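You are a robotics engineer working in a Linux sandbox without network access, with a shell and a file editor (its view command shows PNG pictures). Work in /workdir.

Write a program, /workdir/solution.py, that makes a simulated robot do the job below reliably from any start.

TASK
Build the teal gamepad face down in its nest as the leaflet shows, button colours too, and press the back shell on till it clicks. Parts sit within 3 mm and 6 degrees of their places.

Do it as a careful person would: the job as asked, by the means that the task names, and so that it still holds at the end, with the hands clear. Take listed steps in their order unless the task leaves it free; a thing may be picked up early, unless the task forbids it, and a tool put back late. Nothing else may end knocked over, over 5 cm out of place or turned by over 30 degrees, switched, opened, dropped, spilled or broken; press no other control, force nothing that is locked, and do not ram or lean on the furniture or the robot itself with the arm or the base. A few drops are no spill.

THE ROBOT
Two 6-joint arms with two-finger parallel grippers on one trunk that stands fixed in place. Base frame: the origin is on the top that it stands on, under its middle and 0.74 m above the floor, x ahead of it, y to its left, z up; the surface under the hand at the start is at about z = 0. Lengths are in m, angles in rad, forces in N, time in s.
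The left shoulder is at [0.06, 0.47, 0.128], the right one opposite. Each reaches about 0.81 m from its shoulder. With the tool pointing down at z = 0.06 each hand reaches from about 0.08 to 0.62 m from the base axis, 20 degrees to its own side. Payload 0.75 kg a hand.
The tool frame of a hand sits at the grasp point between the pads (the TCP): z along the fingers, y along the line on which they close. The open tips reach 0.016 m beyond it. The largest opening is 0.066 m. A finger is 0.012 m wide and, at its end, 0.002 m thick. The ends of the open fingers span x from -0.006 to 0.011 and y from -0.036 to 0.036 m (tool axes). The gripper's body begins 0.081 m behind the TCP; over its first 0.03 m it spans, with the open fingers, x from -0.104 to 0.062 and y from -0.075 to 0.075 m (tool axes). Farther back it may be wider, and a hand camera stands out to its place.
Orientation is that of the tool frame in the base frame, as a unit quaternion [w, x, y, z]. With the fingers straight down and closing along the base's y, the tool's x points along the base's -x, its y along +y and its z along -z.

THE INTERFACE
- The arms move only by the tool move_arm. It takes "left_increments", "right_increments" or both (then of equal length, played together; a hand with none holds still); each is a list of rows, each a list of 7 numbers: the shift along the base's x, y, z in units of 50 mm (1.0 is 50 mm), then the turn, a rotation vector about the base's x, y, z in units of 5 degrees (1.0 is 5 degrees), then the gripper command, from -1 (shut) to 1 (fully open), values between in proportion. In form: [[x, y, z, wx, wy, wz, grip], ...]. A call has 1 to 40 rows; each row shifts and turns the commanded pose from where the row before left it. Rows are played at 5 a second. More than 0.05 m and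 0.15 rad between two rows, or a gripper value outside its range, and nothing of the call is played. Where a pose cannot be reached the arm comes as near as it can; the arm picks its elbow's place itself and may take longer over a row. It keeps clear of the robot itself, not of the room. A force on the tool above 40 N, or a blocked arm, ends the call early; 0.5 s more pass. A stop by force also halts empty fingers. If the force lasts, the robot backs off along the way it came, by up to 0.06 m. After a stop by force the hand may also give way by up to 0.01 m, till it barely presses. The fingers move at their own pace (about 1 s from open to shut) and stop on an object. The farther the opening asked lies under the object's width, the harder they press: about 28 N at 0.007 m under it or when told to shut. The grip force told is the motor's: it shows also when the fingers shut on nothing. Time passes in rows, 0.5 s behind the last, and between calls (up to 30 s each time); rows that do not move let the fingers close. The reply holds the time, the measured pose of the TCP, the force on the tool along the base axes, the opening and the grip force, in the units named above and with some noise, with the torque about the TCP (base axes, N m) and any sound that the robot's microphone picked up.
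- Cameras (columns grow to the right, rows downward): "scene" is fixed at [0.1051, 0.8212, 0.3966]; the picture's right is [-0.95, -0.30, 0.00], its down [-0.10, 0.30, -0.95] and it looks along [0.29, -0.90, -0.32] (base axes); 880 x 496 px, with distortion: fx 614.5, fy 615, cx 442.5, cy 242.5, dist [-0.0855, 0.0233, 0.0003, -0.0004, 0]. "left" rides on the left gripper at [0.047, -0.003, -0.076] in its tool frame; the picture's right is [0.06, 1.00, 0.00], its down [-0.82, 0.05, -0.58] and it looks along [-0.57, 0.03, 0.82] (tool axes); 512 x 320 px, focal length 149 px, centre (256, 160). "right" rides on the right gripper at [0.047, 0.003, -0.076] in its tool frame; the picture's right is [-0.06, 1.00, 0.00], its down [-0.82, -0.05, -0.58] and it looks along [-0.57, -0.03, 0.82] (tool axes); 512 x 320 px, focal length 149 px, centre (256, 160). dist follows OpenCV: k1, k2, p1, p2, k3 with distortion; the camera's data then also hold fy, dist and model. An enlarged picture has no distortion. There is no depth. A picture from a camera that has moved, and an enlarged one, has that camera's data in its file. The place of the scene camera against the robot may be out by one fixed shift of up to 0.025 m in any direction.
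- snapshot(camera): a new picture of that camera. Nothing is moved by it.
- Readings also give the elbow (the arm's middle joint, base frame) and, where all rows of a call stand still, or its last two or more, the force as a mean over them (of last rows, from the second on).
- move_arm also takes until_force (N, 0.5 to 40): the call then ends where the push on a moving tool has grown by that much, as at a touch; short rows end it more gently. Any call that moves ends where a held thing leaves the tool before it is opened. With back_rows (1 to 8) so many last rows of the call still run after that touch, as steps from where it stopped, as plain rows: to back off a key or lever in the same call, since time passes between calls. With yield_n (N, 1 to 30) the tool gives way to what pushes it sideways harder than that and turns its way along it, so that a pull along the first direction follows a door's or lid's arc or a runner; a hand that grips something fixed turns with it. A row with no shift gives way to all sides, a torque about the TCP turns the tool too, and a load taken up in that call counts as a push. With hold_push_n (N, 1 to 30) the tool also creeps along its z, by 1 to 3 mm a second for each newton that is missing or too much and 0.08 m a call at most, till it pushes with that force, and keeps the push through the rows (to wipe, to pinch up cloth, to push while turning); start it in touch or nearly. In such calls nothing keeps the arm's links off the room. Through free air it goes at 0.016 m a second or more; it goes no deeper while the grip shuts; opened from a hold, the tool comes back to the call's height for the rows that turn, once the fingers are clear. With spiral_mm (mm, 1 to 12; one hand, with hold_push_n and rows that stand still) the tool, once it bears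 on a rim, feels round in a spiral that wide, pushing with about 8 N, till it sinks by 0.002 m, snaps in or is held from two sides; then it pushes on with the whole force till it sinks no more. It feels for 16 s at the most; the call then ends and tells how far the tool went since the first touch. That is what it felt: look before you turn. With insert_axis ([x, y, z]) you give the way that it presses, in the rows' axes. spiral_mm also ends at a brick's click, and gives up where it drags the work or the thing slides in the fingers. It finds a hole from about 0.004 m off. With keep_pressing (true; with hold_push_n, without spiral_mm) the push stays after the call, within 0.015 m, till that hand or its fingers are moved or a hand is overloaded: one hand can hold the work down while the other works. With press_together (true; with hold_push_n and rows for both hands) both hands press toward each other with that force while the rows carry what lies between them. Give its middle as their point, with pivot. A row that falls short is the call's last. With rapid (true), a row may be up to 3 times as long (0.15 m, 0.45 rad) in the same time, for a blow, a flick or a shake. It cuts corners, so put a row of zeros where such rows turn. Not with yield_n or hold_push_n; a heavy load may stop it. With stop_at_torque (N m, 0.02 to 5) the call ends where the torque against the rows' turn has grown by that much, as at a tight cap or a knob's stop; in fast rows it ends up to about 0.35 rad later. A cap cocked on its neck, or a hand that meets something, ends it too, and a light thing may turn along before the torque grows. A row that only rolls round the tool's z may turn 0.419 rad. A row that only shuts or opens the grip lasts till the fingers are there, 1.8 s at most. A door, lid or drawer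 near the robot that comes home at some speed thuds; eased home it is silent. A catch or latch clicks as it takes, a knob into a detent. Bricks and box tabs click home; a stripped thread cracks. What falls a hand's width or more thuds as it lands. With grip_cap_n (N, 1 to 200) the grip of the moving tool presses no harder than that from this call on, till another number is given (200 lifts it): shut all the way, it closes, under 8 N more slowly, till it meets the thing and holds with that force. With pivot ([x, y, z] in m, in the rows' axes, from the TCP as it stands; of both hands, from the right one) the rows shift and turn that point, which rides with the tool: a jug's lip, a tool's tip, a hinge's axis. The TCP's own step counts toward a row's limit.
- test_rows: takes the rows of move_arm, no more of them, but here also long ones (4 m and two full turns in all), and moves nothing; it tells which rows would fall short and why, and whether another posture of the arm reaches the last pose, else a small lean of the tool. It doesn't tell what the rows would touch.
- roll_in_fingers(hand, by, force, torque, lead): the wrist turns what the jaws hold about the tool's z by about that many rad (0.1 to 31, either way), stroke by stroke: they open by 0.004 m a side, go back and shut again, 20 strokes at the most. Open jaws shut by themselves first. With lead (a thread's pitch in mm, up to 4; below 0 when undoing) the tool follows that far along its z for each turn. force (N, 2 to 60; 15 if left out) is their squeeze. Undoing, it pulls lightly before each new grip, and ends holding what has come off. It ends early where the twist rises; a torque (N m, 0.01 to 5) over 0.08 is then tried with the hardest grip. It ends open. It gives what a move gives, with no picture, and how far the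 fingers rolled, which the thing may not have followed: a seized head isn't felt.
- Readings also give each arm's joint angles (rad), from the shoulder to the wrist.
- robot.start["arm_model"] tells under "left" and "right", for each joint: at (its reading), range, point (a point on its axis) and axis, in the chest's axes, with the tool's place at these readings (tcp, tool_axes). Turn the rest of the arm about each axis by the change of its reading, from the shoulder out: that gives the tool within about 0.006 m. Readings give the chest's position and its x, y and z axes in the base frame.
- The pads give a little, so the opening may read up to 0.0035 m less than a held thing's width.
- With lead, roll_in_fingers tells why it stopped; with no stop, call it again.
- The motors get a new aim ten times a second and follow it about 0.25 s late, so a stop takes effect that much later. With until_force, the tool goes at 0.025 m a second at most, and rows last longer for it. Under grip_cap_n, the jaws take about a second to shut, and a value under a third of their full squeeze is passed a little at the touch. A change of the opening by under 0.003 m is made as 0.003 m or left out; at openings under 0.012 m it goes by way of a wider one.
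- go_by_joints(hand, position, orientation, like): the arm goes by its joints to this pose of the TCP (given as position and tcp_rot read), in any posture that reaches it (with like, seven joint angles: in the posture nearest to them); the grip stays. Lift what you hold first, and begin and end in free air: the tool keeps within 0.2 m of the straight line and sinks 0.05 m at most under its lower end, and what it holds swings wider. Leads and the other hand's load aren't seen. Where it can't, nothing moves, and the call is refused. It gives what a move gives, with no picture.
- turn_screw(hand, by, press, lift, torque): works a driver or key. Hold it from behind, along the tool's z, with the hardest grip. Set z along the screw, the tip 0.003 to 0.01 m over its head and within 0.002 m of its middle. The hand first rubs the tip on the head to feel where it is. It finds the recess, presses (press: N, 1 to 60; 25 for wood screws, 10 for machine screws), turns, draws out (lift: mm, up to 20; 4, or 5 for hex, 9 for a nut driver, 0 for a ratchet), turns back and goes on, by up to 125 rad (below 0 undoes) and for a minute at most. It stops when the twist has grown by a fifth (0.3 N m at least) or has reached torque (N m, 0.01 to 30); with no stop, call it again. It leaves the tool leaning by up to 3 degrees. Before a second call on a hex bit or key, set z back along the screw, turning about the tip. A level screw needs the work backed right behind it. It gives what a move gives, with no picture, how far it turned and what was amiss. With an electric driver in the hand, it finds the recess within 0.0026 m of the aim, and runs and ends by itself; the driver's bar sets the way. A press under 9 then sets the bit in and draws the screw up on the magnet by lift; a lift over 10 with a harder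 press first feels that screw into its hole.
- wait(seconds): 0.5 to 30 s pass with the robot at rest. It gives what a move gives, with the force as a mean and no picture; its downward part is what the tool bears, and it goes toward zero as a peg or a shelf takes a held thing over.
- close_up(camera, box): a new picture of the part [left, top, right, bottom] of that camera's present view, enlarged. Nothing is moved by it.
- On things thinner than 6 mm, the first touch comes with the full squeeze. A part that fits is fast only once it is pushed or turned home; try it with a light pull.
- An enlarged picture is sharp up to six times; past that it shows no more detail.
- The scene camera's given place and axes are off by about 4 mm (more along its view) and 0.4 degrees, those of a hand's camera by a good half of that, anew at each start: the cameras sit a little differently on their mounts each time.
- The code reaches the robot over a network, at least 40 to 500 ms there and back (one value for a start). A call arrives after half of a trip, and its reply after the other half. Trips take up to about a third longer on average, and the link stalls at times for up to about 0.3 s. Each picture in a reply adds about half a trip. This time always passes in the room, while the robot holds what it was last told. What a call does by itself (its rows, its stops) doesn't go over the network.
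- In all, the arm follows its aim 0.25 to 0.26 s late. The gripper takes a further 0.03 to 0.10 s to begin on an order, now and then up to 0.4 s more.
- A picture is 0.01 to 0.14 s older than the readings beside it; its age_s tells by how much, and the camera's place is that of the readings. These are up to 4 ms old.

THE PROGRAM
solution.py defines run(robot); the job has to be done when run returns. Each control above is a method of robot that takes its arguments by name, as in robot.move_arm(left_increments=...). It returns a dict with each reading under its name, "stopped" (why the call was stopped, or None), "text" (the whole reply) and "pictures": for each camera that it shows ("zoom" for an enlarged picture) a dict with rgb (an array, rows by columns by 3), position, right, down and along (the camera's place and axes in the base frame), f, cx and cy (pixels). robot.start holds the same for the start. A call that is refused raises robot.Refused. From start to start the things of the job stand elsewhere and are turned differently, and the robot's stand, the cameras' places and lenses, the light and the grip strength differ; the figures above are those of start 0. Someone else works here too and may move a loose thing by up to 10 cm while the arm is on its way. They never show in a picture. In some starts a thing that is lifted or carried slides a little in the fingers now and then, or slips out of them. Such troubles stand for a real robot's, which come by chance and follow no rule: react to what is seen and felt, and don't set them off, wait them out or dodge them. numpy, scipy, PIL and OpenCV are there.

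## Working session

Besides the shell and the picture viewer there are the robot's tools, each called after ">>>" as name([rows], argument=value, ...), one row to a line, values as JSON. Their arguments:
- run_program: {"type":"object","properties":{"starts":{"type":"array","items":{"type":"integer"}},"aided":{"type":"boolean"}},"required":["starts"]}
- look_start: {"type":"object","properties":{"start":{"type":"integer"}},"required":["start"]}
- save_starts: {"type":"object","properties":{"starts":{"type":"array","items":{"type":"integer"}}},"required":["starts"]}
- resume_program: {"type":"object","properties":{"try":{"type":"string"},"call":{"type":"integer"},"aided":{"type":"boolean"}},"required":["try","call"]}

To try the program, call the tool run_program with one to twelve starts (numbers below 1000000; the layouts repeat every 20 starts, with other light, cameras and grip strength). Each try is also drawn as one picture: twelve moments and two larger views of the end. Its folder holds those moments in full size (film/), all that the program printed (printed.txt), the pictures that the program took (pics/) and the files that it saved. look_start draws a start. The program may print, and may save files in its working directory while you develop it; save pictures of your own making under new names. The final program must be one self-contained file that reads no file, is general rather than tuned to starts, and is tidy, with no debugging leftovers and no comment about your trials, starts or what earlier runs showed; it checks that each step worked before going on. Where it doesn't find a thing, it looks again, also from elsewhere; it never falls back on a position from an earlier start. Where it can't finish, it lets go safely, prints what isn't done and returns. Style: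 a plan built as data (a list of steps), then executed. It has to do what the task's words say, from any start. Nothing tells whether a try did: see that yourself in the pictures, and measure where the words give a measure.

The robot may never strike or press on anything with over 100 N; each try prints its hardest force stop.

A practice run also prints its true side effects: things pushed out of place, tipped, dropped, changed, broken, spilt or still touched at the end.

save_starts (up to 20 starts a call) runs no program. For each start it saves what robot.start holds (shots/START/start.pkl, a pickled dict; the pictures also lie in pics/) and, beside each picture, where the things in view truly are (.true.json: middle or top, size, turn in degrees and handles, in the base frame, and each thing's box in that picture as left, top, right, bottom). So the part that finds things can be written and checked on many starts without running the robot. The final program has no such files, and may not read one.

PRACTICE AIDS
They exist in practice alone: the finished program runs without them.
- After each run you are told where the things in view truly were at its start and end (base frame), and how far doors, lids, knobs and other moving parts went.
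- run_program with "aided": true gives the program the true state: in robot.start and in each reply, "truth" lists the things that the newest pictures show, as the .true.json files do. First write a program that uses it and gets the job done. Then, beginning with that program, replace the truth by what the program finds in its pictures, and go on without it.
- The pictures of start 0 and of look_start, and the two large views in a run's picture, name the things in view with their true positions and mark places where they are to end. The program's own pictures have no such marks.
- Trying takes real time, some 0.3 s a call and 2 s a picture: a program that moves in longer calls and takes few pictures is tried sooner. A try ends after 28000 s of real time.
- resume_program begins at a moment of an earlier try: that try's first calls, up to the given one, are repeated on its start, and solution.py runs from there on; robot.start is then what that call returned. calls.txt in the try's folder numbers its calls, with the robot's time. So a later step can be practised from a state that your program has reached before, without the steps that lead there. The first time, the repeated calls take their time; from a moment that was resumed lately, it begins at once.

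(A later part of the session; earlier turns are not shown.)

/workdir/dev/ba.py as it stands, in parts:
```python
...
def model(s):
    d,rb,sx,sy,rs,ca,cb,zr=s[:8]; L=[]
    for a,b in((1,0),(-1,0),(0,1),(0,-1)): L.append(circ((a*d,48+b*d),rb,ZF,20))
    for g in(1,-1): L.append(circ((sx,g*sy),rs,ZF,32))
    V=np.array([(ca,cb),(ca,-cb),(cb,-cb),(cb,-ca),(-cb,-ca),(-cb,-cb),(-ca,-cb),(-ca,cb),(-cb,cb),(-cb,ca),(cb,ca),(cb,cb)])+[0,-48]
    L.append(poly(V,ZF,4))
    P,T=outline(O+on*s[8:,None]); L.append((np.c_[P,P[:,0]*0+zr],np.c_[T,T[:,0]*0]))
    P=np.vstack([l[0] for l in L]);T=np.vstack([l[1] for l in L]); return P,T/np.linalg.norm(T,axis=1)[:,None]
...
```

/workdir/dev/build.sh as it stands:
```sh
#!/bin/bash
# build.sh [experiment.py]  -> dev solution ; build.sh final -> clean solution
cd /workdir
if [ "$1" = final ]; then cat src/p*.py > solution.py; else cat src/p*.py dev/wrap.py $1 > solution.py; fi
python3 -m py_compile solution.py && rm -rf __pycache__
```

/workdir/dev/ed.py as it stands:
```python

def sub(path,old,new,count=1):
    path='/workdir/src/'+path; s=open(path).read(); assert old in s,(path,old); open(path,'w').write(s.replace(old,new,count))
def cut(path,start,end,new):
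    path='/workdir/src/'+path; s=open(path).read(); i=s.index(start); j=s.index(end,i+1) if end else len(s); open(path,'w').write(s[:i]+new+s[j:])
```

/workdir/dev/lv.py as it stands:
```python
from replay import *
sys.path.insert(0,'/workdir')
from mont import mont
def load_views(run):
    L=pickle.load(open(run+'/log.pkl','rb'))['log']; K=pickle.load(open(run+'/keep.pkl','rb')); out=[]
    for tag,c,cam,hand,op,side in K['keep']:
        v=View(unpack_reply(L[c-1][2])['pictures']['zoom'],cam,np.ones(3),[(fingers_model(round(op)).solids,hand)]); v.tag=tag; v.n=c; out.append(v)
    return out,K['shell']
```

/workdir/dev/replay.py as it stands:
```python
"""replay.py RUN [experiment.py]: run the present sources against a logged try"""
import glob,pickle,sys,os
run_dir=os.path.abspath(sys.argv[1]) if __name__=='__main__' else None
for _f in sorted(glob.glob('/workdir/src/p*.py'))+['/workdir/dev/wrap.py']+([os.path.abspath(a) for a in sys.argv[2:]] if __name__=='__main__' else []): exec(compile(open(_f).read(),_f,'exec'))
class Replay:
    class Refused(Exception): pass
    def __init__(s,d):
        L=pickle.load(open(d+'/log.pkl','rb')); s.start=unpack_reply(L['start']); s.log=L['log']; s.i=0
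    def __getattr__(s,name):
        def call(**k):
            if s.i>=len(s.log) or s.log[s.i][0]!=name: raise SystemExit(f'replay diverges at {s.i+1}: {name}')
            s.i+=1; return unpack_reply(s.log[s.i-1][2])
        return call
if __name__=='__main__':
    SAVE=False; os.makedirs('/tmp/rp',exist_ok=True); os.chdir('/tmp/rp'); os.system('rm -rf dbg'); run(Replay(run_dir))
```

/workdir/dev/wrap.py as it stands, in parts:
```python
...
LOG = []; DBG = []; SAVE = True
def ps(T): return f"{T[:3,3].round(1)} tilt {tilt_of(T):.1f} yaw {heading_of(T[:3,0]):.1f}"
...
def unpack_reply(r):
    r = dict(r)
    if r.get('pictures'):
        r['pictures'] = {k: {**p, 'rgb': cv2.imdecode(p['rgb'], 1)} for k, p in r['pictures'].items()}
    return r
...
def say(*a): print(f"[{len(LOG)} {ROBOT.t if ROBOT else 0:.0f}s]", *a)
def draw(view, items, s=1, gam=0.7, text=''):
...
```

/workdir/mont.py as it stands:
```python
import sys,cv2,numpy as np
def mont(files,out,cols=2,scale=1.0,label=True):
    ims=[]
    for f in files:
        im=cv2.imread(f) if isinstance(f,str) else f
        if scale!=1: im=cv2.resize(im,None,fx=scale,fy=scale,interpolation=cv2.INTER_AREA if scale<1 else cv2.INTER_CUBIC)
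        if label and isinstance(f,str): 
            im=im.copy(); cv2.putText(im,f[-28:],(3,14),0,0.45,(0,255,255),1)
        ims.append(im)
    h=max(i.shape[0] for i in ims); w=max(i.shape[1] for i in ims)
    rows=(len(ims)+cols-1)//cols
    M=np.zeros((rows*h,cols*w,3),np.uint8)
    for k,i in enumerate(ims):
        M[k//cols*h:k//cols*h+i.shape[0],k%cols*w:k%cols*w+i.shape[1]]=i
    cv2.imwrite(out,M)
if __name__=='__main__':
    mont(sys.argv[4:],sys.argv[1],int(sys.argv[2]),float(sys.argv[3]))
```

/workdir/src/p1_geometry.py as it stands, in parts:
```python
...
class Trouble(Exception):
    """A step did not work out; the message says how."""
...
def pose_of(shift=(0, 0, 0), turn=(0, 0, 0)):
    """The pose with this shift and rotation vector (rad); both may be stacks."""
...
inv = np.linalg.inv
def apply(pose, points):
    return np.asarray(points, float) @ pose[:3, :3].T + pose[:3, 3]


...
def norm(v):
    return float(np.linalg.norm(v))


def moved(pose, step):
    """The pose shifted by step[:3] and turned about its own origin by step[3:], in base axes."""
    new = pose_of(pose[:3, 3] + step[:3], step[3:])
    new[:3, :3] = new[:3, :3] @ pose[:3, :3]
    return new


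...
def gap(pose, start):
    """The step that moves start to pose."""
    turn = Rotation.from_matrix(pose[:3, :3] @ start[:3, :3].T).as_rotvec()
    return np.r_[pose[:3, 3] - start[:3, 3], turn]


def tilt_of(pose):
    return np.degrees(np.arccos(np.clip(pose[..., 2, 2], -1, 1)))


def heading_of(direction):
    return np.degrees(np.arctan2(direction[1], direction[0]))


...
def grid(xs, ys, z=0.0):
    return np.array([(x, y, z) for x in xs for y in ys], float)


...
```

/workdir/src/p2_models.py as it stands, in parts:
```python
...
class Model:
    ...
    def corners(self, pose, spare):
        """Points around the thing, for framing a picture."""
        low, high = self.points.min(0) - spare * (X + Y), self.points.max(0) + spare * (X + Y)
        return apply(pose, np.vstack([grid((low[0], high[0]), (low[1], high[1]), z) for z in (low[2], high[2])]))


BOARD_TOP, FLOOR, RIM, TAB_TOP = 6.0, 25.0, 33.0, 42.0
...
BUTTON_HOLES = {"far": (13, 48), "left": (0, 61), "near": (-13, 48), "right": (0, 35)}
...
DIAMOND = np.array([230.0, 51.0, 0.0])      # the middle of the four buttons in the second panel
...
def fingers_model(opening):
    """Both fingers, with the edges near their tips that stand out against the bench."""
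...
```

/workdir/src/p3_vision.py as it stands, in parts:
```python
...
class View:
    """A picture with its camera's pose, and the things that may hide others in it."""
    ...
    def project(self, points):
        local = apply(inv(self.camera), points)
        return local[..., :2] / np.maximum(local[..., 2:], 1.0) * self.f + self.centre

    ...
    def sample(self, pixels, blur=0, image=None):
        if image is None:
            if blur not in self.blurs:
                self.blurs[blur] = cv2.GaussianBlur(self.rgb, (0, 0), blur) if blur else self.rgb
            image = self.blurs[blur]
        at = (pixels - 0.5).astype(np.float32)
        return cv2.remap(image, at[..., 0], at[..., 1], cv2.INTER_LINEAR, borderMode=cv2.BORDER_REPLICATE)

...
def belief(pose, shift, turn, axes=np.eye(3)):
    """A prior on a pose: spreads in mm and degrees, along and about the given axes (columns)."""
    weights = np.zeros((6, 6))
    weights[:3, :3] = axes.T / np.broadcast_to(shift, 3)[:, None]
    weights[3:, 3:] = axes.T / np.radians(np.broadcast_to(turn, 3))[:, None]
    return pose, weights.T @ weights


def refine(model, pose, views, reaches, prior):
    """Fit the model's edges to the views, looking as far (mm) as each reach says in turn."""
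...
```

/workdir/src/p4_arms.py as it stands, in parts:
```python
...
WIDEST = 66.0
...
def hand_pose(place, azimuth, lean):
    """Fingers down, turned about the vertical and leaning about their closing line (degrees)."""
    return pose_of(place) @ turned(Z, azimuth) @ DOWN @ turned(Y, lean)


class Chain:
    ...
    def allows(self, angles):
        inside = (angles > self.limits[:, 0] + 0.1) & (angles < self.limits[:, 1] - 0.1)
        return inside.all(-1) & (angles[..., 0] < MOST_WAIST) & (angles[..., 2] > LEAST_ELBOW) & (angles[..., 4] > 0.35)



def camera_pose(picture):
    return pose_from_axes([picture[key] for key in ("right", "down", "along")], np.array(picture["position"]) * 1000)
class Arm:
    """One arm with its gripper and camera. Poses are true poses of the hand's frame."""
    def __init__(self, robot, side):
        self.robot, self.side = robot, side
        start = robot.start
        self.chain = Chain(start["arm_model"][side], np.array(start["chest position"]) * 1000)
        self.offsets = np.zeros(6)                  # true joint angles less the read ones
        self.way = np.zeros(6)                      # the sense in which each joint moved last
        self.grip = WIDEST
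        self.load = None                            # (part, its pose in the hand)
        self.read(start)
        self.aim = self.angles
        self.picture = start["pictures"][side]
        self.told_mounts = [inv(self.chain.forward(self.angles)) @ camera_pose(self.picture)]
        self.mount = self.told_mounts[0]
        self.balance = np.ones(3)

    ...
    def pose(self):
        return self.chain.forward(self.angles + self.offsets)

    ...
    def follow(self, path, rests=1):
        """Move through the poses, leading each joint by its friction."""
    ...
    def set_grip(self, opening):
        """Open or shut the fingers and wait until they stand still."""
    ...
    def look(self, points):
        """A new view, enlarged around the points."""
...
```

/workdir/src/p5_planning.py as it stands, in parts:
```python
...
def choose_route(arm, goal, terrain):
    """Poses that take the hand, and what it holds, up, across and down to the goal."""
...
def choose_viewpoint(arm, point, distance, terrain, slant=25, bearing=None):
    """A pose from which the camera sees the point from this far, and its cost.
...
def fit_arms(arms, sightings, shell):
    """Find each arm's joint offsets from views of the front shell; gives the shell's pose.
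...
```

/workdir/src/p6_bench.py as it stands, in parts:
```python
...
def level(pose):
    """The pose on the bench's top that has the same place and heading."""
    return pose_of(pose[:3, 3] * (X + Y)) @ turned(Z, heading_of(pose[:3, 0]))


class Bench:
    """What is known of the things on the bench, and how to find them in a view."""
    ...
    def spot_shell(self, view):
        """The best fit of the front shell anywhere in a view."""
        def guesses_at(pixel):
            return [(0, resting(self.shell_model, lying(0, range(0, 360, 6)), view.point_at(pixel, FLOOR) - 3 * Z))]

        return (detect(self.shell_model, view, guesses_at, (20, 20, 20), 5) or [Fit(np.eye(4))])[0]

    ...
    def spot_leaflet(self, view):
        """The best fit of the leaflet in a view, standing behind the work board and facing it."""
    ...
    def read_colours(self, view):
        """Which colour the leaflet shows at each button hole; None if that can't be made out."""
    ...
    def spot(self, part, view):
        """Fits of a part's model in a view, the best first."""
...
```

```bash
cd /workdir; cat > dev/t4.py <<'E'
import sys,json; sys.path.insert(0,'/workdir/dev')
from lv import *
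V,shell=load_views('/workdir/runs/010_start6')
B=Bench(); B.shell=shell; B.leaflet=B.spot_leaflet(V[10]).pose
TR=json.load(open('/workdir/shots/6/pics/000_scene.true.json'))['things']
ims=[]
for k,v in enumerate(V):
    if v.tag!='survey': continue
    t=time.time(); items=[]
    for p in {p.model:p for p in B.parts.values()}.values():
        for f in B.spot(p,v):
            m=apply(f.pose,p.model.middle); tr=min(TR,key=lambda t:norm(np.array(t['centre'])*1000-m))
            e=m-np.array(tr['centre'])*1000
            ok=norm(e)<12 and p.name.split()[-1][:3] in tr['name'] and (p.name.split()[0] in tr['name'] or 'button' not in p.name)
            if ok or f.score>0.4:
                print(k,'ok ' if ok else 'BAD',p.name,'s%.2f q%.2f n%d'%(f.score,f.quality,f.count),e.round(1) if ok else m.round(),'tilt %.0f yaw %.0f'%(tilt_of(f.pose),heading_of(f.pose[:3,0])), ('true %d %d'%(tr['tilt'],tr['yaw'])) if ok else '')
                items.append((p.model,f.pose))
    print('   %.1fs'%(time.time()-t))
    if items: ims.append(draw(v,items,text=str(k)))
mont(ims,'/workdir/v/a.png',3,1)
E
python3 dev/t4.py
```

```text
0 BAD cross s0.49 q0.45 n113 [ 268. -302.   14.] tilt 5 yaw 47 
   0.5s
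1 BAD cross s0.50 q0.42 n72 [ 268. -304.    8.] tilt 2 yaw 6 
1 BAD cross s0.45 q0.51 n123 [ 376. -247.   18.] tilt 164 yaw -162 
1 BAD battery s0.80 q0.77 n112 [ 304. -205.    5.] tilt 29 yaw 176 
1 BAD battery s0.68 q0.76 n124 [ 157. -140.    6.] tilt 14 yaw 0 
1 BAD battery s0.46 q0.35 n144 [ 203. -325.    3.] tilt 4 yaw 91 
   1.0s
2 BAD cross s0.49 q0.52 n85 [ 509. -204.    8.] tilt 2 yaw 13 
2 BAD cross s0.42 q0.46 n98 [ 377. -240.   17.] tilt 6 yaw 31 
2 BAD cross s0.40 q0.29 n67 [ 341. -303.   14.] tilt 5 yaw 7 
2 ok  main board s0.84 q0.96 n257 [ 3.9  2.9 -1.3] tilt 0 yaw 1 true 0 -90
2 ok  battery s0.86 q0.83 n184 [ 2.2  4.6 -7.4] tilt 7 yaw 1 true 0 -90
   1.5s
3 ok  red button s0.70 q0.60 n104 [ 0.6  1.8 -1.5] tilt 3 yaw 2 true 0 -77
3 ok  yellow button s0.88 q0.90 n90 [ 1.7  1.7 -1.3] tilt 2 yaw -1 true 0 -153
3 BAD yellow button s0.60 q0.52 n86 [ 453. -172.    6.] tilt 8 yaw -3 
3 BAD green button s0.70 q0.63 n57 [361.  87.  10.] tilt 101 yaw -67 
3 BAD cross s0.64 q0.72 n87 [303. -47.  35.] tilt 0 yaw 1 
3 ok  right motor s0.82 q0.80 n160 [ 4.9  3.4 -5.7] tilt 16 yaw 117 true 15 29
3 BAD right motor s0.58 q0.33 n155 [315. -96.  16.] tilt 9 yaw 34 
3 ok  main board s0.85 q0.97 n241 [ 2.8  2.2 -0.7] tilt 1 yaw 1 true 0 -90
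3 BAD battery s0.50 q0.52 n107 [314. -32.  25.] tilt 10 yaw 10 
   3.7s
4 ok  yellow button s0.80 q0.80 n88 [ 1.7  1.4 -0.8] tilt 5 yaw -2 true 0 -153
4 BAD yellow button s0.53 q0.65 n98 [ 455. -171.    6.] tilt 8 yaw 9 
4 BAD cross s0.79 q0.91 n34 [140. -41.   8.] tilt 170 yaw -148 
4 ok  right motor s0.75 q0.72 n160 [ 6.4  3.1 -4.7] tilt 15 yaw 117 true 15 29
4 BAD right motor s0.62 q0.40 n157 [312. -94.  16.] tilt 10 yaw -16 
4 ok  main board s0.82 q0.91 n241 [ 2.7  2.  -0.6] tilt 1 yaw 1 true 0 -90
4 ok  battery s0.92 q0.91 n190 [ 3.1  1.2 -3.5] tilt 1 yaw -179 true 0 -90
4 BAD battery s0.65 q0.70 n137 [154.  -0.   4.] tilt 18 yaw 1 
4 BAD battery s0.63 q0.65 n77 [257. -65.  28.] tilt 12 yaw 78 
4 BAD battery s0.60 q0.60 n183 [ 446. -222.    7.] tilt 12 yaw -176 
4 BAD battery s0.44 q0.46 n64 [285. -58.  29.] tilt 7 yaw 104 
   4.8s
5 ok  yellow button s0.82 q0.90 n98 [ 2.1  1.6 -1.5] tilt 2 yaw 3 true 0 -153
5 BAD cross s0.45 q0.49 n95 [273. -79.  14.] tilt 11 yaw 26 
5 BAD right motor s0.63 q0.52 n112 [320. -85.  17.] tilt 99 yaw -60 
   1.3s
6 BAD yellow button s0.53 q0.37 n110 [143. -37.   8.] tilt 70 yaw 40 
6 ok  right motor s0.68 q0.73 n164 [  0.3   3.1 -10. ] tilt 7 yaw -62 true 0 -147
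6 BAD battery s0.70 q0.73 n48 [259. -62.  30.] tilt 10 yaw 120 
6 BAD battery s0.58 q0.47 n26 [296.  43.  30.] tilt 5 yaw 97 
   2.2s
7 ok  yellow button s0.96 q1.00 n40 [0.6 1.1 0.3] tilt 1 yaw -4 true 0 -153
7 ok  green button s0.93 q1.00 n37 [ 2.3  6.5 -0.4] tilt 34 yaw -4 true 0 -54
7 ok  blue button s0.76 q0.80 n96 [-0.2  1.9 -1.1] tilt 5 yaw 0 true 0 178
7 ok  cross s0.60 q0.52 n132 [ 0.4 -1.8  0.7] tilt 2 yaw 68 true 0 -79
7 BAD right motor s0.46 q0.31 n158 [321. -85.  20.] tilt 80 yaw 171 
7 BAD battery s0.62 q0.70 n136 [156. -10.  10.] tilt 22 yaw -180 
7 BAD battery s0.48 q0.56 n186 [480. -22.  12.] tilt 2 yaw 179 
   5.0s
8 ok  red button s0.82 q0.76 n90 [ 0.1  1.5 -1.4] tilt 6 yaw -4 true 0 -77
8 ok  green button s0.74 q0.76 n94 [-0.2  0.5 -0.9] tilt 4 yaw -4 true 0 -54
8 ok  blue button s0.80 q0.80 n89 [-0.   1.8 -1.1] tilt 5 yaw -2 true 0 178
8 BAD cross s0.56 q0.41 n47 [304. -52.  32.] tilt 19 yaw 66 
8 BAD cross s0.55 q0.40 n28 [282. -19.  33.] tilt 14 yaw 86 
   2.4s
13 BAD yellow button s0.48 q0.36 n112 [142. -50.   9.] tilt 70 yaw 3 
13 BAD cross s0.78 q0.64 n61 [233. -62.  17.] tilt 4 yaw -11 
13 ok  cross s0.33 q0.17 n82 [-7.2 -4.1  1.2] tilt 2 yaw 18 true 0 -79
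13 ok  right motor s0.76 q0.74 n154 [ 0.6 -5.8 -7.1] tilt 3 yaw -49 true 0 -147
13 BAD battery s0.63 q0.54 n25 [260.  58.  30.] tilt 14 yaw 58 
   2.2s
14 ok  red button s0.79 q0.72 n90 [-0.9  2.1 -1.5] tilt 6 yaw 0 true 0 -77
14 ok  yellow button s0.48 q0.60 n43 [ 4.8 -8.6 -1.3] tilt 90 yaw -50 true 0 -153
14 ok  green button s0.72 q0.65 n90 [-1.4  1.9 -1.5] tilt 4 yaw -3 true 0 -54
14 ok  blue button s0.80 q0.83 n94 [-0.5  2.7 -1.7] tilt 9 yaw 4 true 0 178
14 BAD cross s0.67 q0.66 n51 [141. -37.   9.] tilt 4 yaw 44 
14 BAD right motor s0.89 q0.98 n52 [310. -74.  20.] tilt 71 yaw 19 
14 BAD battery s0.55 q0.53 n135 [154. -87.   4.] tilt 5 yaw 179 
14 BAD battery s0.51 q0.57 n215 [479.  44.   7.] tilt 18 yaw 17 
   6.5s
15 ok  red button s0.93 q0.89 n71 [-0.9  1.9 -2.6] tilt 4 yaw -4 true 0 -77
15 ok  yellow button s0.80 q0.91 n65 [ 0.6  2.7 -1.3] tilt 4 yaw -3 true 0 -153
15 ok  green button s0.89 q1.00 n21 [-1.6  2.3 -0.4] tilt 1 yaw -0 true 0 -54
15 ok  blue button s0.80 q0.70 n84 [-1.2  3.1 -1.1] tilt 5 yaw 5 true 0 178
15 BAD cross s0.58 q0.62 n92 [301. -46.  34.] tilt 3 yaw -0 
15 BAD cross s0.53 q0.37 n41 [280. -16.  34.] tilt 160 yaw -124 
15 BAD cross s0.51 q0.39 n142 [ 374. -124.   14.] tilt 11 yaw -5 
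15 BAD right motor s0.62 q0.47 n84 [315. -77.  18.] tilt 7 yaw -34 
15 ok  main board s0.64 q0.71 n80 [ 1.2  5.8 -0.3] tilt 2 yaw -179 true 0 -90
15 BAD battery s0.50 q0.44 n134 [311.  -9.  31.] tilt 10 yaw -177 
   2.9s
16 ok  red button s0.78 q0.68 n88 [-1.3  1.7 -1.2] tilt 6 yaw 0 true 0 -77
16 ok  green button s0.75 q0.68 n86 [-1.5  1.8 -1.2] tilt 4 yaw -2 true 0 -54
16 ok  blue button s0.80 q0.78 n91 [-0.9  2.4 -1.3] tilt 6 yaw -1 true 0 178
16 BAD cross s0.40 q0.30 n29 [340. 169.  15.] tilt 6 yaw -0 
16 BAD battery s0.57 q0.59 n163 [444. -18.   8.] tilt 16 yaw 0 
16 BAD battery s0.47 q0.32 n64 [312.  43.  29.] tilt 2 yaw 179 
16 ok  back shell s0.72 q0.65 n118 [-4.9  1.5 -0.8] tilt 11 yaw 1 true 0 -90
   1.6s
17 ok  green button s0.73 q0.93 n43 [ 6.8 -6.8 -2.1] tilt 81 yaw 104 true 0 -54
17 ok  cross s0.73 q0.78 n92 [-1.3 -0.3 -0.8] tilt 14 yaw 10 true 0 -79
17 BAD cross s0.69 q0.66 n64 [235. -66.  14.] tilt 4 yaw 68 
17 ok  right pad s0.94 q0.95 n111 [-2.3  0.6 -0.8] tilt 5 yaw -2 true 0 -90
17 ok  right pad s0.93 q0.91 n66 [-2.8  0.5 -1.4] tilt 5 yaw 1 true 0 -90
17 BAD battery s0.71 q0.74 n124 [154.   8.   5.] tilt 14 yaw -180 
17 BAD battery s0.60 q0.56 n83 [261.  61.  29.] tilt 4 yaw 81 
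17 BAD battery s0.58 q0.39 n91 [243. 249.  19.] tilt 4 yaw 85 
17 BAD battery s0.56 q0.56 n209 [442. 238.  11.] tilt 40 yaw 1 
17 BAD battery s0.41 q0.26 n173 [258. 185.  19.] tilt 2 yaw 47 
17 ok  back shell s0.80 q0.70 n167 [-1.2  1.9 -0.4] tilt 1 yaw 0 true 0 -90
   3.0s
18 BAD cross s0.87 q0.85 n27 [232.  74.  15.] tilt 12 yaw 9 
18 ok  right pad s0.56 q0.72 n107 [-2.5  0.2 -1.4] tilt 1 yaw -1 true 0 -90
18 BAD battery s0.59 q0.43 n109 [263. 253.  18.] tilt 9 yaw 101 
18 BAD battery s0.43 q0.30 n190 [252. 183.  15.] tilt 1 yaw 163 
18 BAD back shell s0.74 q0.79 n34 [395.  96.  23.] tilt 6 yaw 36 
   1.1s
19 BAD cross s0.43 q0.45 n111 [260. 304.  14.] tilt 4 yaw 43 
19 ok  right pad s0.62 q0.70 n105 [-3.2  1.1  0.2] tilt 2 yaw 1 true 0 -90
19 BAD battery s0.59 q0.40 n127 [261. 250.  21.] tilt 12 yaw 76 
19 BAD battery s0.41 q0.25 n50 [155. 160.   6.] tilt 10 yaw 173 
   0.7s
20 BAD cross s0.43 q0.36 n98 [259. 305.  14.] tilt 6 yaw 50 
20 ok  right pad s0.86 q0.80 n129 [-2.9  0.9 -0.5] tilt 2 yaw 0 true 0 -90
20 ok  right pad s0.61 q0.78 n131 [-2.3  1.  -0.5] tilt 1 yaw 0 true 0 -90
20 BAD battery s0.58 q0.80 n108 [152. 238.   5.] tilt 9 yaw 0 
20 BAD battery s0.51 q0.44 n170 [261. 187.  19.] tilt 14 yaw 53 
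20 ok  back shell s0.92 q0.89 n31 [ 1.8 -0.2 -3.3] tilt 3 yaw -0 true 0 -90
   1.4s
21 BAD cross s0.46 q0.51 n58 [486. 209.   9.] tilt 10 yaw 50 
21 BAD cross s0.45 q0.63 n42 [475.  41.   8.] tilt 7 yaw 41 
21 ok  back shell s0.76 q0.68 n132 [-2.6  1.1 -6.8] tilt 14 yaw 1 true 0 -90
   1.0s
```

View /workdir/v/a.png

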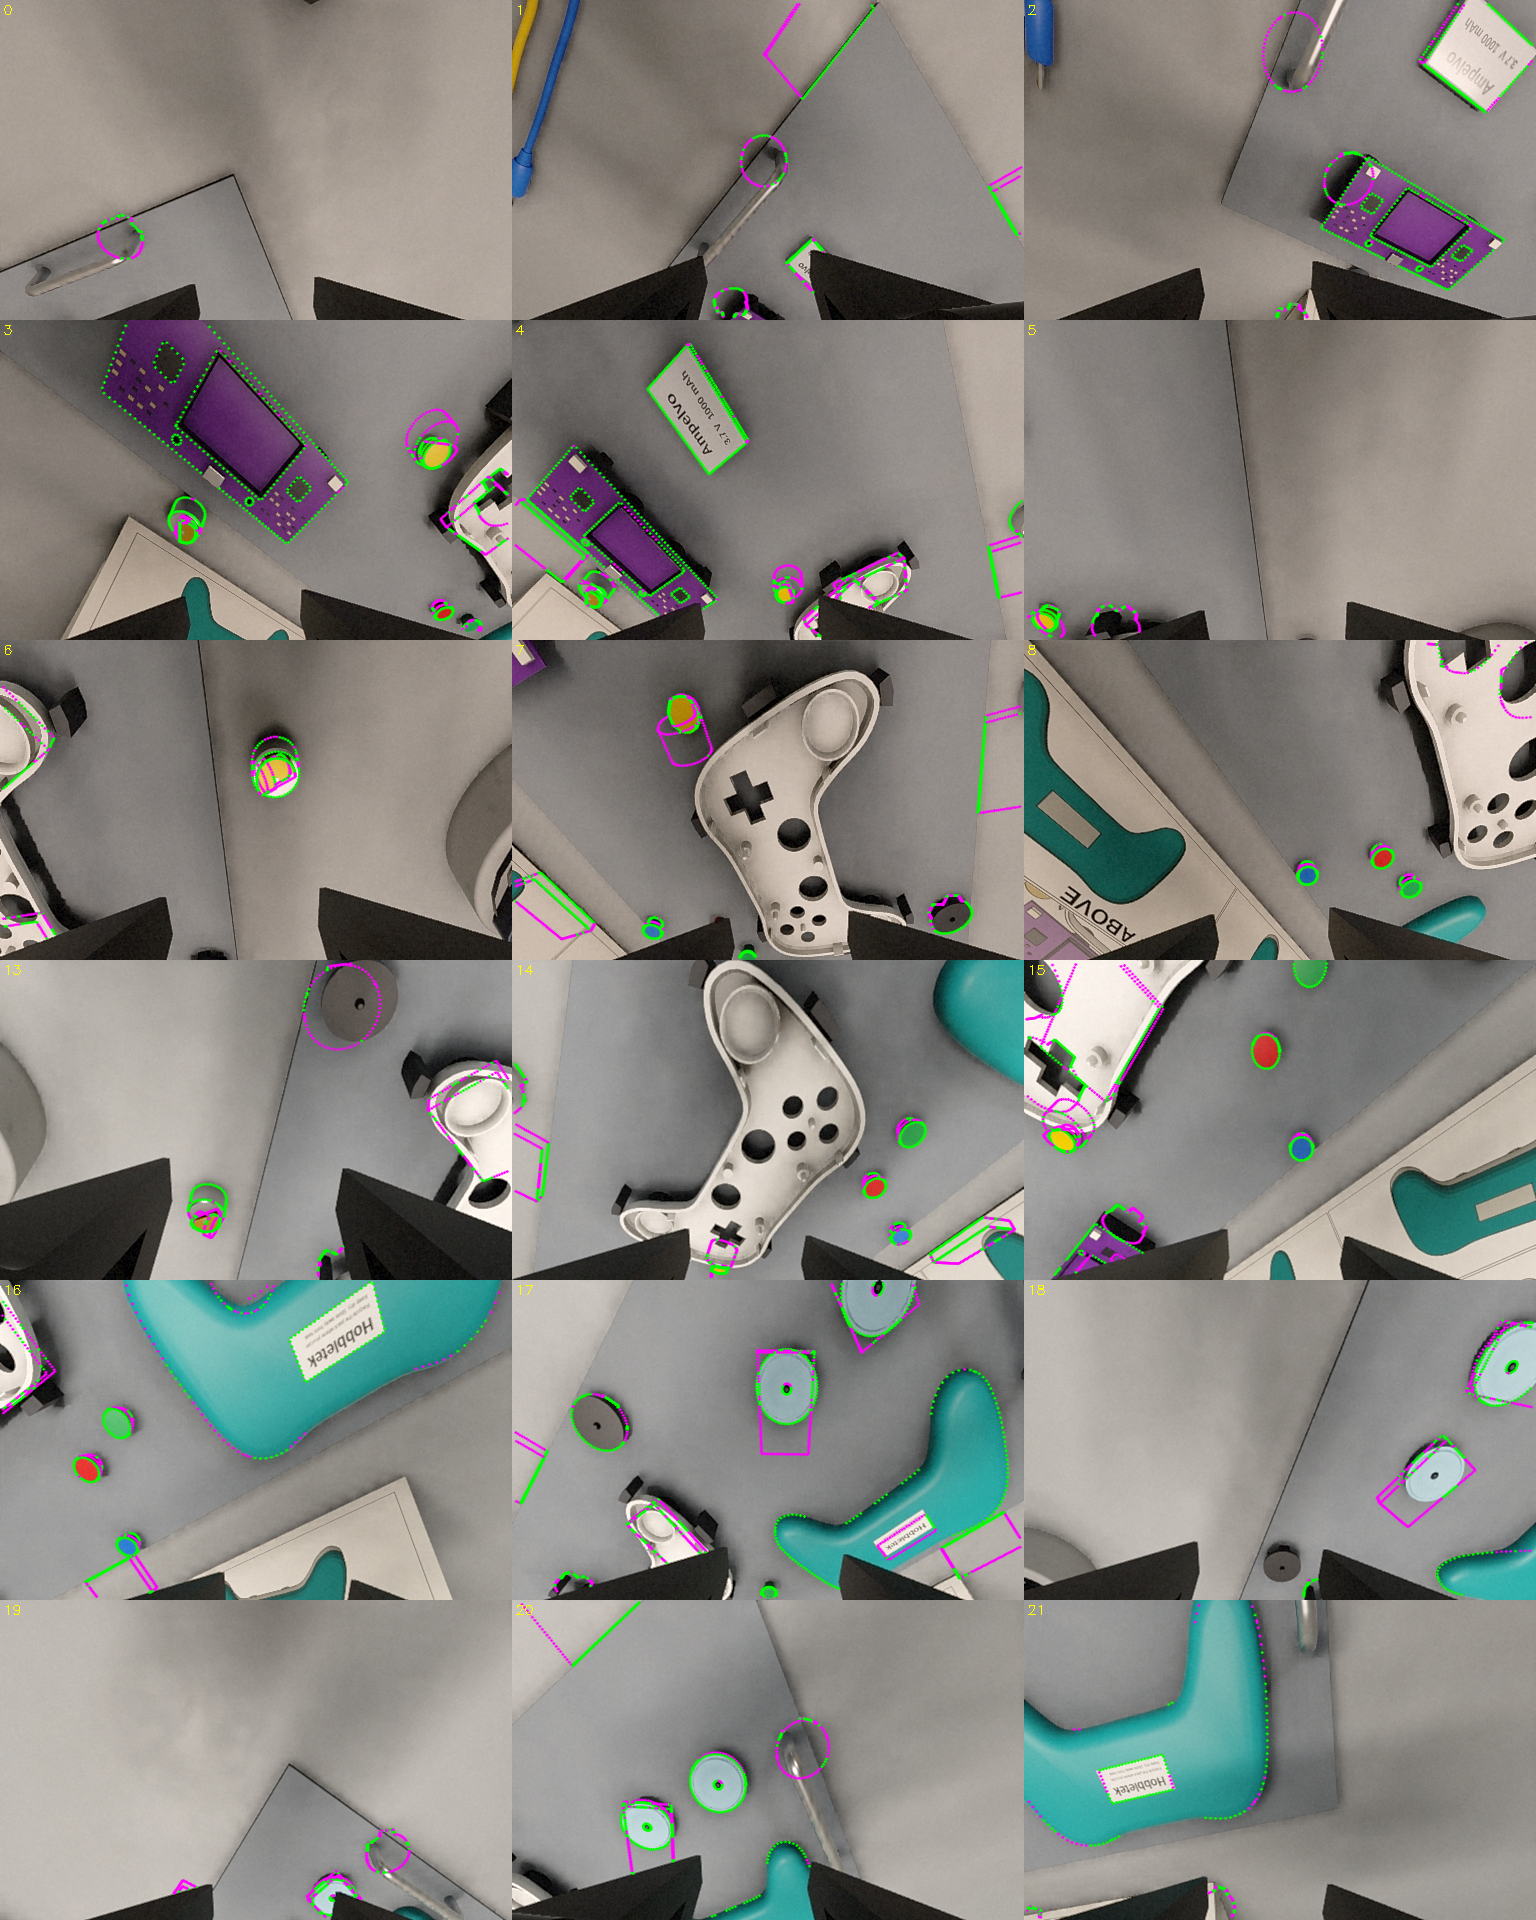

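```bash
cd /workdir; cat > src/p7_job.py <<'E'


# ---------------------------------------------------------------------------------- job

class Builder:
    """Does the steps of the plan with both arms."""

    def __init__(self, robot):
        self.robot = robot
        self.arms = [Arm(robot, side) for side in ("left", "right")]
        self.bench = Bench()
        self.parked = set()

    def travel(self, arm, goal):
        """Move a hand to a pose by a free way, with the other one parked."""
        for other in self.arms:
            if other is not arm:
                self.park(other)
        self.parked.discard(arm)
        arm.follow(choose_route(arm, goal, self.bench.terrain(layer=45)))

    def park(self, arm):
        if arm not in self.parked:
            goal = hand_pose((260, 370 * arm.sign, 190), -20 * arm.sign, 0)
            arm.follow(choose_route(arm, goal, self.bench.terrain(layer=45)))
            self.parked.add(arm)

    def visit(self, point, distance, slant=25, bearing=None, arms=None):
        """Bring the camera that gets there best to where it sees a point; gives its arm."""
        terrain = self.bench.terrain(layer=30)
        options = [(*choose_viewpoint(arm, point, distance, terrain, slant, bearing), arm) for arm in arms or self.arms]
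        hand, _, arm = min(options, key=lambda option: option[1] + 0.5 * (option[2] in self.parked))
        if hand is None:
            raise Trouble(f"no camera gets a view of {point.round()}")
        arm.grip = WIDEST
        self.travel(arm, hand)
        return arm

    def calibrate(self):
        """Measure each arm's camera mount and joint offsets on the front shell."""
        bench, sightings = self.bench, []
        for arm in self.arms:
            for x, y in ((270, 70), (220, 0), (330, 130), (180, 150)):
                self.travel(arm, hand_pose((x, y * arm.sign, 190), -25 * arm.sign, -10))
                fit = bench.spot_shell(arm.look(grid((0, 600), (-600, 600))))
                if fit.quality > 0.55 and self.measure_fingers(arm):
                    break
            else:
                raise Trouble(f"the {arm.side} camera does not find the front shell")
            if bench.shell is None:
                bench.shell = level(fit.pose)
            pose, whites = fit.pose, []
            for distance, slant, bearing in [(0, 0, 0), (210, 30, -50), (190, 35, 20), (190, 25, -120), (170, 40, -70),
                                             (230, 30, -20), (230, 30, -90)]:
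                if distance:
                    self.visit(apply(bench.shell, (-22, 0, RIM)), distance, slant, bearing * arm.sign, [arm])
                view = arm.look(bench.shell_model.corners(pose, 14))
                fit = refine(bench.shell_model, pose, [view], (6, 4, 2, 1, 0.6, 0.4), belief(pose, 10, 3))
                if fit.quality > 0.6:
                    sightings.append((arm, arm.angles, inv(view.camera) @ fit.pose))
                    floor = view.sample(view.project(apply(fit.pose, grid(range(-2, 10, 2), range(-8, 9, 2), FLOOR)))[None])
                    whites.append(np.median(floor[0], 0))
                    pose = bench.shell = fit_arms(self.arms, sightings, bench.shell)
                if len(whites) == 5:
                    break
            if len(whites) < 3:
                raise Trouble(f"the {arm.side} arm could not be calibrated")
            white = np.median([white / white.mean() for white in whites], 0)
            arm.balance = 1 / white

    def measure_fingers(self, arm):
        """Find where the camera sits against the fingertips."""
        fits = []
        for opening in (54, 36):
            arm.set_grip(opening)
            view = arm.look(apply(arm.pose, grid((-16, 12), (-opening / 2 - 14, opening / 2 + 14))))
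            view.camera, view.covers, view.rgb = arm.mount, [], 16 * np.sqrt(view.rgb)
            fits.append(refine(fingers_model(arm.opening), np.eye(4), [view], (6, 4, 2, 1, 0.5, 0.5), belief(np.eye(4), 3, 0.2)))
        good = [gap(fit.pose, np.eye(4)) for fit in fits if fit.quality > 0.75]
        if good:
            arm.mount = inv(moved(np.eye(4), np.mean(good, 0))) @ arm.mount
        return bool(good)

    def find_leaflet(self):
        bench = self.bench
        for y, distance in ((0, 300), (-120, 260), (120, 260), (-60, 340), (60, 340)):
            arm = self.visit(apply(bench.shell, (190, y, 45)), distance, 45, 0)
            fit = bench.spot_leaflet(arm.look(apply(bench.shell, grid((150, 240), (y - 260, y + 260), 45))))
            if fit.score > SURE and fit.count > 90:
                bench.leaflet = fit.pose
                return
        raise Trouble("the leaflet is not to be found")

    def read_leaflet(self):
        """Give each button the hole that the leaflet shows for its colour; two views must agree."""
        bench, readings = self.bench, []
        for distance, slant, bearing in ((230, 50, 0), (200, 40, 15), (260, 45, -15), (180, 55, 0), (290, 40, 0)):
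            arm = self.visit(apply(bench.leaflet, DIAMOND), distance, slant, bearing)
            colours = bench.read_colours(arm.look(apply(bench.leaflet, DIAMOND + grid((-30, 30), (-30, 30)))))
            if colours and colours in readings:
                for hole, colour in colours.items():
                    bench.parts[f"{colour} button"].seat = pose_of((*BUTTON_HOLES[hole], 16))
                print("The leaflet shows:", colours)
                return
            readings.append(colours)
        raise Trouble("the button colours in the leaflet can't be made out")
E
python3 - <<'E'
import sys; sys.path.insert(0,'/workdir/dev')
from ed import *
sub('p4_arms.py','''        self.offsets = np.zeros(6) ''','''        self.sign = np.sign(self.chain.shoulder[1])
        self.offsets = np.zeros(6) ''')
sub('p4_arms.py','''(angles[..., 4] > 0.35)



def''','''(angles[..., 4] > 0.35)


def''')
E
cat > dev/x4.py <<'E'

def experiment(robot):
    B = Builder(robot); B.calibrate(); keep = []; b = B.bench
    say('shell', ps(b.shell))
    for a in B.arms: say(a.side, 'off', a.offsets*1e3, 'bal', a.balance, 'mount', a.mount[:3,3])
    def kept(tag, arm, v): keep.append((tag, len(LOG), v.camera, arm.pose, arm.opening, arm.balance))
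    try:
        B.find_leaflet(); say('leaflet', ps(b.leaflet)); B.read_leaflet()
    except Trouble as t: say('TROUBLE', t)
    truth = robot.start['truth']; truth = truth['things'] if isinstance(truth, dict) else truth
    for t in sorted(truth, key=lambda t: t['centre'][1]):
        if any(k in t['name'] for k in ('leaflet', 'jack', 'work board', 'front shell', 'cloth')): continue
        c = np.array(t['centre'])*1000; r = norm(t['size'])*500
        for slant, bearing, d in ((20, None, 125), (50, -40, 150), (45, 50, 150)):
            try: arm = B.visit(c, d+r*.8, slant, bearing)
            except Trouble as e: say(e); continue
            kept(t['name'], arm, arm.look(c + grid((-r-8, r+8), (-r-8, r+8))))
    pickle.dump(dict(keep=keep, shell=b.shell, leaflet=b.leaflet, truth=truth), open('keep.pkl', 'wb'))
E
dev/build.sh dev/x4.py
```

```text
(no output)
```

>>> run_program(starts=[0,1,7], aided=true)

```text
start 0: the program ran to its end; ended at 208 s after 115 calls; force stops 0; side effects: none; picture: runs/014_start0/film.png
truly, at the start (base frame, m): red pad button middle [0.391, -0.117, 0.013], turned 118.0 degrees; yellow pad button middle [0.496, 0.031, 0.007], turned 95.0 degrees; blue pad button middle [0.426, 0.038, 0.013], turned 29.0 degrees; green pad button middle [0.447, -0.016, 0.013], turned 86.0 degrees; direction cross middle [0.234, 0.289, 0.014], turned 38.0 degrees; contact pad middle [0.305, 0.24, 0.016], turned -90.0 degrees; contact pad middle [0.305, 0.3, 0.016], turned -90.0 degrees; main board middle [0.474, -0.123, 0.015], turned -69.0 degrees; flat battery middle [0.345, -0.165, 0.011], turned -90.0 degrees; upright rumble motor middle [0.413, -0.017, 0.017], turned -80.0 degrees; upright rumble motor middle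 [0.241, -0.096, 0.017], turned 29.0 degrees; teal back shell middle [0.416, 0.245, 0.015], turned -90.0 degrees; front shell middle [0.328, 0.05, 0.032], turned -90.0 degrees; grey work board middle [0.35, 0.05, 0.022], turned -90.0 degrees; teal gamepad leaflet middle [0.615, 0.05, 0.133], turned -90.0 degrees; blue jack plug middle [0.438, -0.376, 0.006], turned -90.0 degrees
truly, at the end (base frame, m): red pad button middle [0.391, -0.117, 0.013], turned 118.0 degrees; yellow pad button middle [0.496, 0.031, 0.007], turned 95.0 degrees; blue pad button middle [0.426, 0.038, 0.013], turned 29.0 degrees; green pad button middle [0.447, -0.016, 0.013], turned 86.0 degrees; direction cross middle [0.234, 0.289, 0.014], turned 38.0 degrees; contact pad middle [0.305, 0.24, 0.016], turned -90.0 degrees; contact pad middle [0.305, 0.3, 0.016], turned -90.0 degrees; main board middle [0.474, -0.123, 0.015], turned -69.0 degrees; flat battery middle [0.345, -0.165, 0.011], turned -90.0 degrees; upright rumble motor middle [0.413, -0.017, 0.017], turned -80.0 degrees; upright rumble motor middle [0.241, -0.096, 0.017], turned 29.0 degrees; teal back shell middle [0.416, 0.245, 0.015], turned -90.0 degrees; front shell middle [0.328, 0.05, 0.032], turned -90.0 degrees; grey work board middle [0.35, 0.05, 0.022], turned -90.0 degrees; blue patch lead middle [0.303, -0.478, 0.002]; yellow patch lead middle [0.328, -0.478, 0.002]
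[32 49s] shell [354.5  55.5   0. ] tilt 0.0 yaw 0.6
[32 49s] left off [  9.91  17.86 -11.15 -65.29  15.05  18.9 ] bal [0.98 0.99 1.03] mount [ 40.83  -1.91 -91.48]
[32 49s] right off [ -1.28   8.37  -5.68  34.5  -45.08 -33.57] bal [0.97 0.99 1.04] mount [ 43.19   3.16 -89.97]
[34 53s] leaflet [520.7  57.3   0.3] tilt 60.8 yaw -0.2
The leaflet shows: {'far': 'red', 'left': 'yellow', 'near': 'blue', 'right': 'green'}
[115 208s] real 245 cpu 18

start 1: the program ran to its end; ended at 249 s after 113 calls; force stops 0; side effects: none; picture: runs/014_start1/film.png
truly, at the start (base frame, m): red pad button middle [0.386, 0.026, 0.013], turned -133.0 degrees; yellow pad button middle [0.477, -0.152, 0.013], turned -13.0 degrees; blue pad button middle [0.393, -0.034, 0.013], turned 0.0 degrees; green pad button middle [0.379, -0.174, 0.013], turned -115.0 degrees; direction cross middle [0.235, 0.106, 0.014], turned 112.0 degrees; contact pad middle [0.305, 0.14, 0.016], turned -90.0 degrees; contact pad middle [0.305, 0.2, 0.016], turned -90.0 degrees; main board middle [0.43, -0.235, 0.022], turned -90.0 degrees; flat battery middle [0.345, -0.265, 0.011], turned -90.0 degrees; upright rumble motor middle [0.499, -0.003, 0.011], turned -94.0 degrees; upright rumble motor middle [0.209, -0.241, 0.011], turned 6.0 degrees; teal back shell middle [0.416, 0.145, 0.015], turned -90.0 degrees; front shell middle [0.328, -0.05, 0.032], turned -90.0 degrees; grey work board middle [0.35, -0.05, 0.022], turned -90.0 degrees; teal gamepad leaflet middle [0.614, 0.029, 0.133], turned -89.0 degrees; yellow cloth middle [0.299, 0.501, 0.023], its own corners [[0.298, 0.508, 0.001], [0.269, 0.407, 0.001], [0.282, 0.477, 0.06], [0.32, 0.619, 0.001]], 22% lying open
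truly, at the end (base frame, m): red pad button middle [0.386, 0.026, 0.013], turned -133.0 degrees; yellow pad button middle [0.477, -0.152, 0.013], turned -13.0 degrees; blue pad button middle [0.393, -0.034, 0.013], turned 0.0 degrees; green pad button middle [0.379, -0.174, 0.013], turned -115.0 degrees; direction cross middle [0.235, 0.106, 0.014], turned 112.0 degrees; contact pad middle [0.305, 0.14, 0.016], turned -90.0 degrees; contact pad middle [0.305, 0.2, 0.016], turned -90.0 degrees; main board middle [0.43, -0.235, 0.022], turned -90.0 degrees; flat battery middle [0.345, -0.265, 0.011], turned -90.0 degrees; upright rumble motor middle [0.499, -0.003, 0.011], turned -94.0 degrees; upright rumble motor middle [0.209, -0.241, 0.011], turned 6.0 degrees; teal back shell middle [0.416, 0.145, 0.015], turned -90.0 degrees; front shell middle [0.328, -0.05, 0.032], turned -90.0 degrees; grey work board middle [0.35, -0.05, 0.022], turned -90.0 degrees; blue jack plug middle [0.438, -0.476, 0.006], turned -90.0 degrees; blue patch lead middle [0.303, -0.578, 0.002]
[32 62s] shell [351.1 -51.5   0. ] tilt 0.0 yaw -0.9
[32 62s] left off [ 23.09  13.03  -4.9  -25.93 -39.    15.75] bal [0.95 0.99 1.07] mount [ 44.01  -3.03 -92.61]
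[32 62s] right off [-16.36  13.84  -4.61  18.2   23.49  22.85] bal [0.95 0.98 1.08] mount [ 40.03   3.41 -89.84]
[34 67s] leaflet [519.5  24.2  -1.1] tilt 61.6 yaw -1.2
The leaflet shows: {'far': 'red', 'left': 'yellow', 'near': 'blue', 'right': 'green'}
[113 248s] real 273 cpu 18

start 7: the program ran to its end; ended at 215 s after 107 calls; force stops 0; side effects: none; picture: runs/014_start7/film.png
truly, at the start (base frame, m): red pad button middle [0.492, 0.068, 0.007], turned -128.0 degrees; yellow pad button middle [0.382, -0.228, 0.013], turned 131.0 degrees; blue pad button middle [0.5, -0.159, 0.006], turned -49.0 degrees; green pad button middle [0.397, -0.152, 0.013], turned 1.0 degrees; direction cross middle [0.358, 0.28, 0.008], turned -101.0 degrees; contact pad middle [0.305, 0.14, 0.016], turned -90.0 degrees; contact pad middle [0.305, 0.2, 0.016], turned -90.0 degrees; main board middle [0.43, -0.235, 0.022], turned -90.0 degrees; flat battery middle [0.468, -0.079, 0.011], turned -19.0 degrees; upright rumble motor middle [0.357, -0.161, 0.017], turned -104.0 degrees; upright rumble motor middle [0.175, -0.1, 0.011], turned 78.0 degrees; teal back shell middle [0.416, 0.145, 0.015], turned -90.0 degrees; front shell middle [0.328, -0.05, 0.032], turned -90.0 degrees; grey work board middle [0.35, -0.05, 0.022], turned -90.0 degrees; teal gamepad leaflet middle [0.615, -0.05, 0.133], turned -90.0 degrees; blue jack plug middle [0.438, -0.476, 0.006], turned -90.0 degrees
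truly, at the end (base frame, m): red pad button middle [0.492, 0.068, 0.007], turned -128.0 degrees; yellow pad button middle [0.382, -0.228, 0.013], turned 131.0 degrees; blue pad button middle [0.5, -0.159, 0.006], turned -49.0 degrees; green pad button middle [0.397, -0.152, 0.013], turned 1.0 degrees; direction cross middle [0.358, 0.28, 0.008], turned -101.0 degrees; contact pad middle [0.305, 0.14, 0.016], turned -90.0 degrees; contact pad middle [0.305, 0.2, 0.016], turned -90.0 degrees; main board middle [0.43, -0.235, 0.022], turned -90.0 degrees; flat battery middle [0.468, -0.079, 0.011], turned -19.0 degrees; upright rumble motor middle [0.357, -0.161, 0.017], turned -104.0 degrees; upright rumble motor middle [0.175, -0.1, 0.011], turned 78.0 degrees; teal back shell middle [0.416, 0.145, 0.015], turned -90.0 degrees; yellow cloth middle [0.299, 0.502, 0.023], its own corners [[0.297, 0.508, 0.001], [0.269, 0.407, 0.001], [0.282, 0.477, 0.06], [0.32, 0.62, 0.001]], 22% lying open; blue jack plug middle [0.438, -0.476, 0.006], turned -90.0 degrees; blue patch lead middle [0.304, -0.578, 0.002]; yellow patch lead middle [0.329, -0.578, 0.002]
[32 53s] shell [347.  -48.7   0. ] tilt 0.0 yaw 0.1
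[32 53s] left off [ 15.19   8.2   -5.98 -29.79  10.42 -14.02] bal [0.99 0.99 1.02] mount [ 44.03  -2.02 -92.56]
[32 53s] right off [  3.08   4.85   1.05  11.02   3.93 -37.53] bal [1.03 0.99 0.98] mount [ 44.54   1.95 -94.63]
[34 58s] leaflet [513.3 -46.6   0.3] tilt 60.7 yaw -1.1
[34 58s] TROUBLE no camera gets a view of [626.   2. 201.]
[107 215s] real 246 cpu 17
```

```bash
ls /workdir/runs
```

```text
002_start0
003_start6
004_start6
005_start6
006_start6
007_start6
008_start0
009_start0
010_start6
011_start6
012_start6
013_start13
014_start0
014_start1
014_start7
```

```bash
cd /workdir; cat > dev/lv.py <<'E'
from replay import *
sys.path.insert(0,'/workdir')
from mont import mont
def load_views(run):
    L=pickle.load(open(run+'/log.pkl','rb'))['log']; K=pickle.load(open(run+'/keep.pkl','rb')); out=[]
    for tag,c,cam,hand,op,bal in K['keep']:
        v=View(unpack_reply(L[c-1][2])['pictures']['zoom'],cam,np.ones(3) if isinstance(bal,str) else bal,[(fingers_model(round(op)).solids,hand)]); v.tag=tag; v.n=c; out.append(v)
    load_views.K=K
    return out,K['shell']
def pic(run,c): return unpack_reply(pickle.load(open(run+'/log.pkl','rb'))['log'][c-1][2])['pictures']['zoom']['rgb'][...,::-1].copy()
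E
cat > /tmp/a.py <<'E'
import sys; sys.path.insert(0,'/workdir/dev')
from lv import *
mont([pic('/workdir/runs/014_start%d'%s,c) for s in (0,1) for c in (34,36,38)],'/workdir/v/a.png',3,0.8)
E
python3 /tmp/a.py; head -42 runs/014_start0/calls.txt | tail -10 | cut -c1-100
```

```text
33 53.0 s move_arm
34 53.1 s close_up
35 57.0 s move_arm
36 60.5 s move_arm
37 60.5 s close_up
38 61.8 s move_arm
39 61.8 s close_up
40 65.7 s move_arm
41 68.4 s move_arm
42 68.5 s close_upTraceback (most recent call last):
  File "/tmp/a.py", line 3, in <module>
    mont([pic('/workdir/runs/014_start%d'%s,c) for s in (0,1) for c in (34,36,38)],'/workdir/v/a.png',3,0.8)
          ~~~^^^^^^^^^^^^^^^^^^^^^^^^^^^^^^^^^
  File "/workdir/dev/lv.py", line 10, in pic
    def pic(run,c): return unpack_reply(pickle.load(open(run+'/log.pkl','rb'))['log'][c-1][2])['pictures']['zoom']['rgb'][...,::-1].copy()
                           ~~~~~~~~~~~~~~~~~~~~~~~~~~~~~~~~~~~~~~~~~~~~~~~~~~~~~~~~~~~~~~~~~~~~~~~~~~~~~~~^^^^^^^^
KeyError: 'zoom'
```

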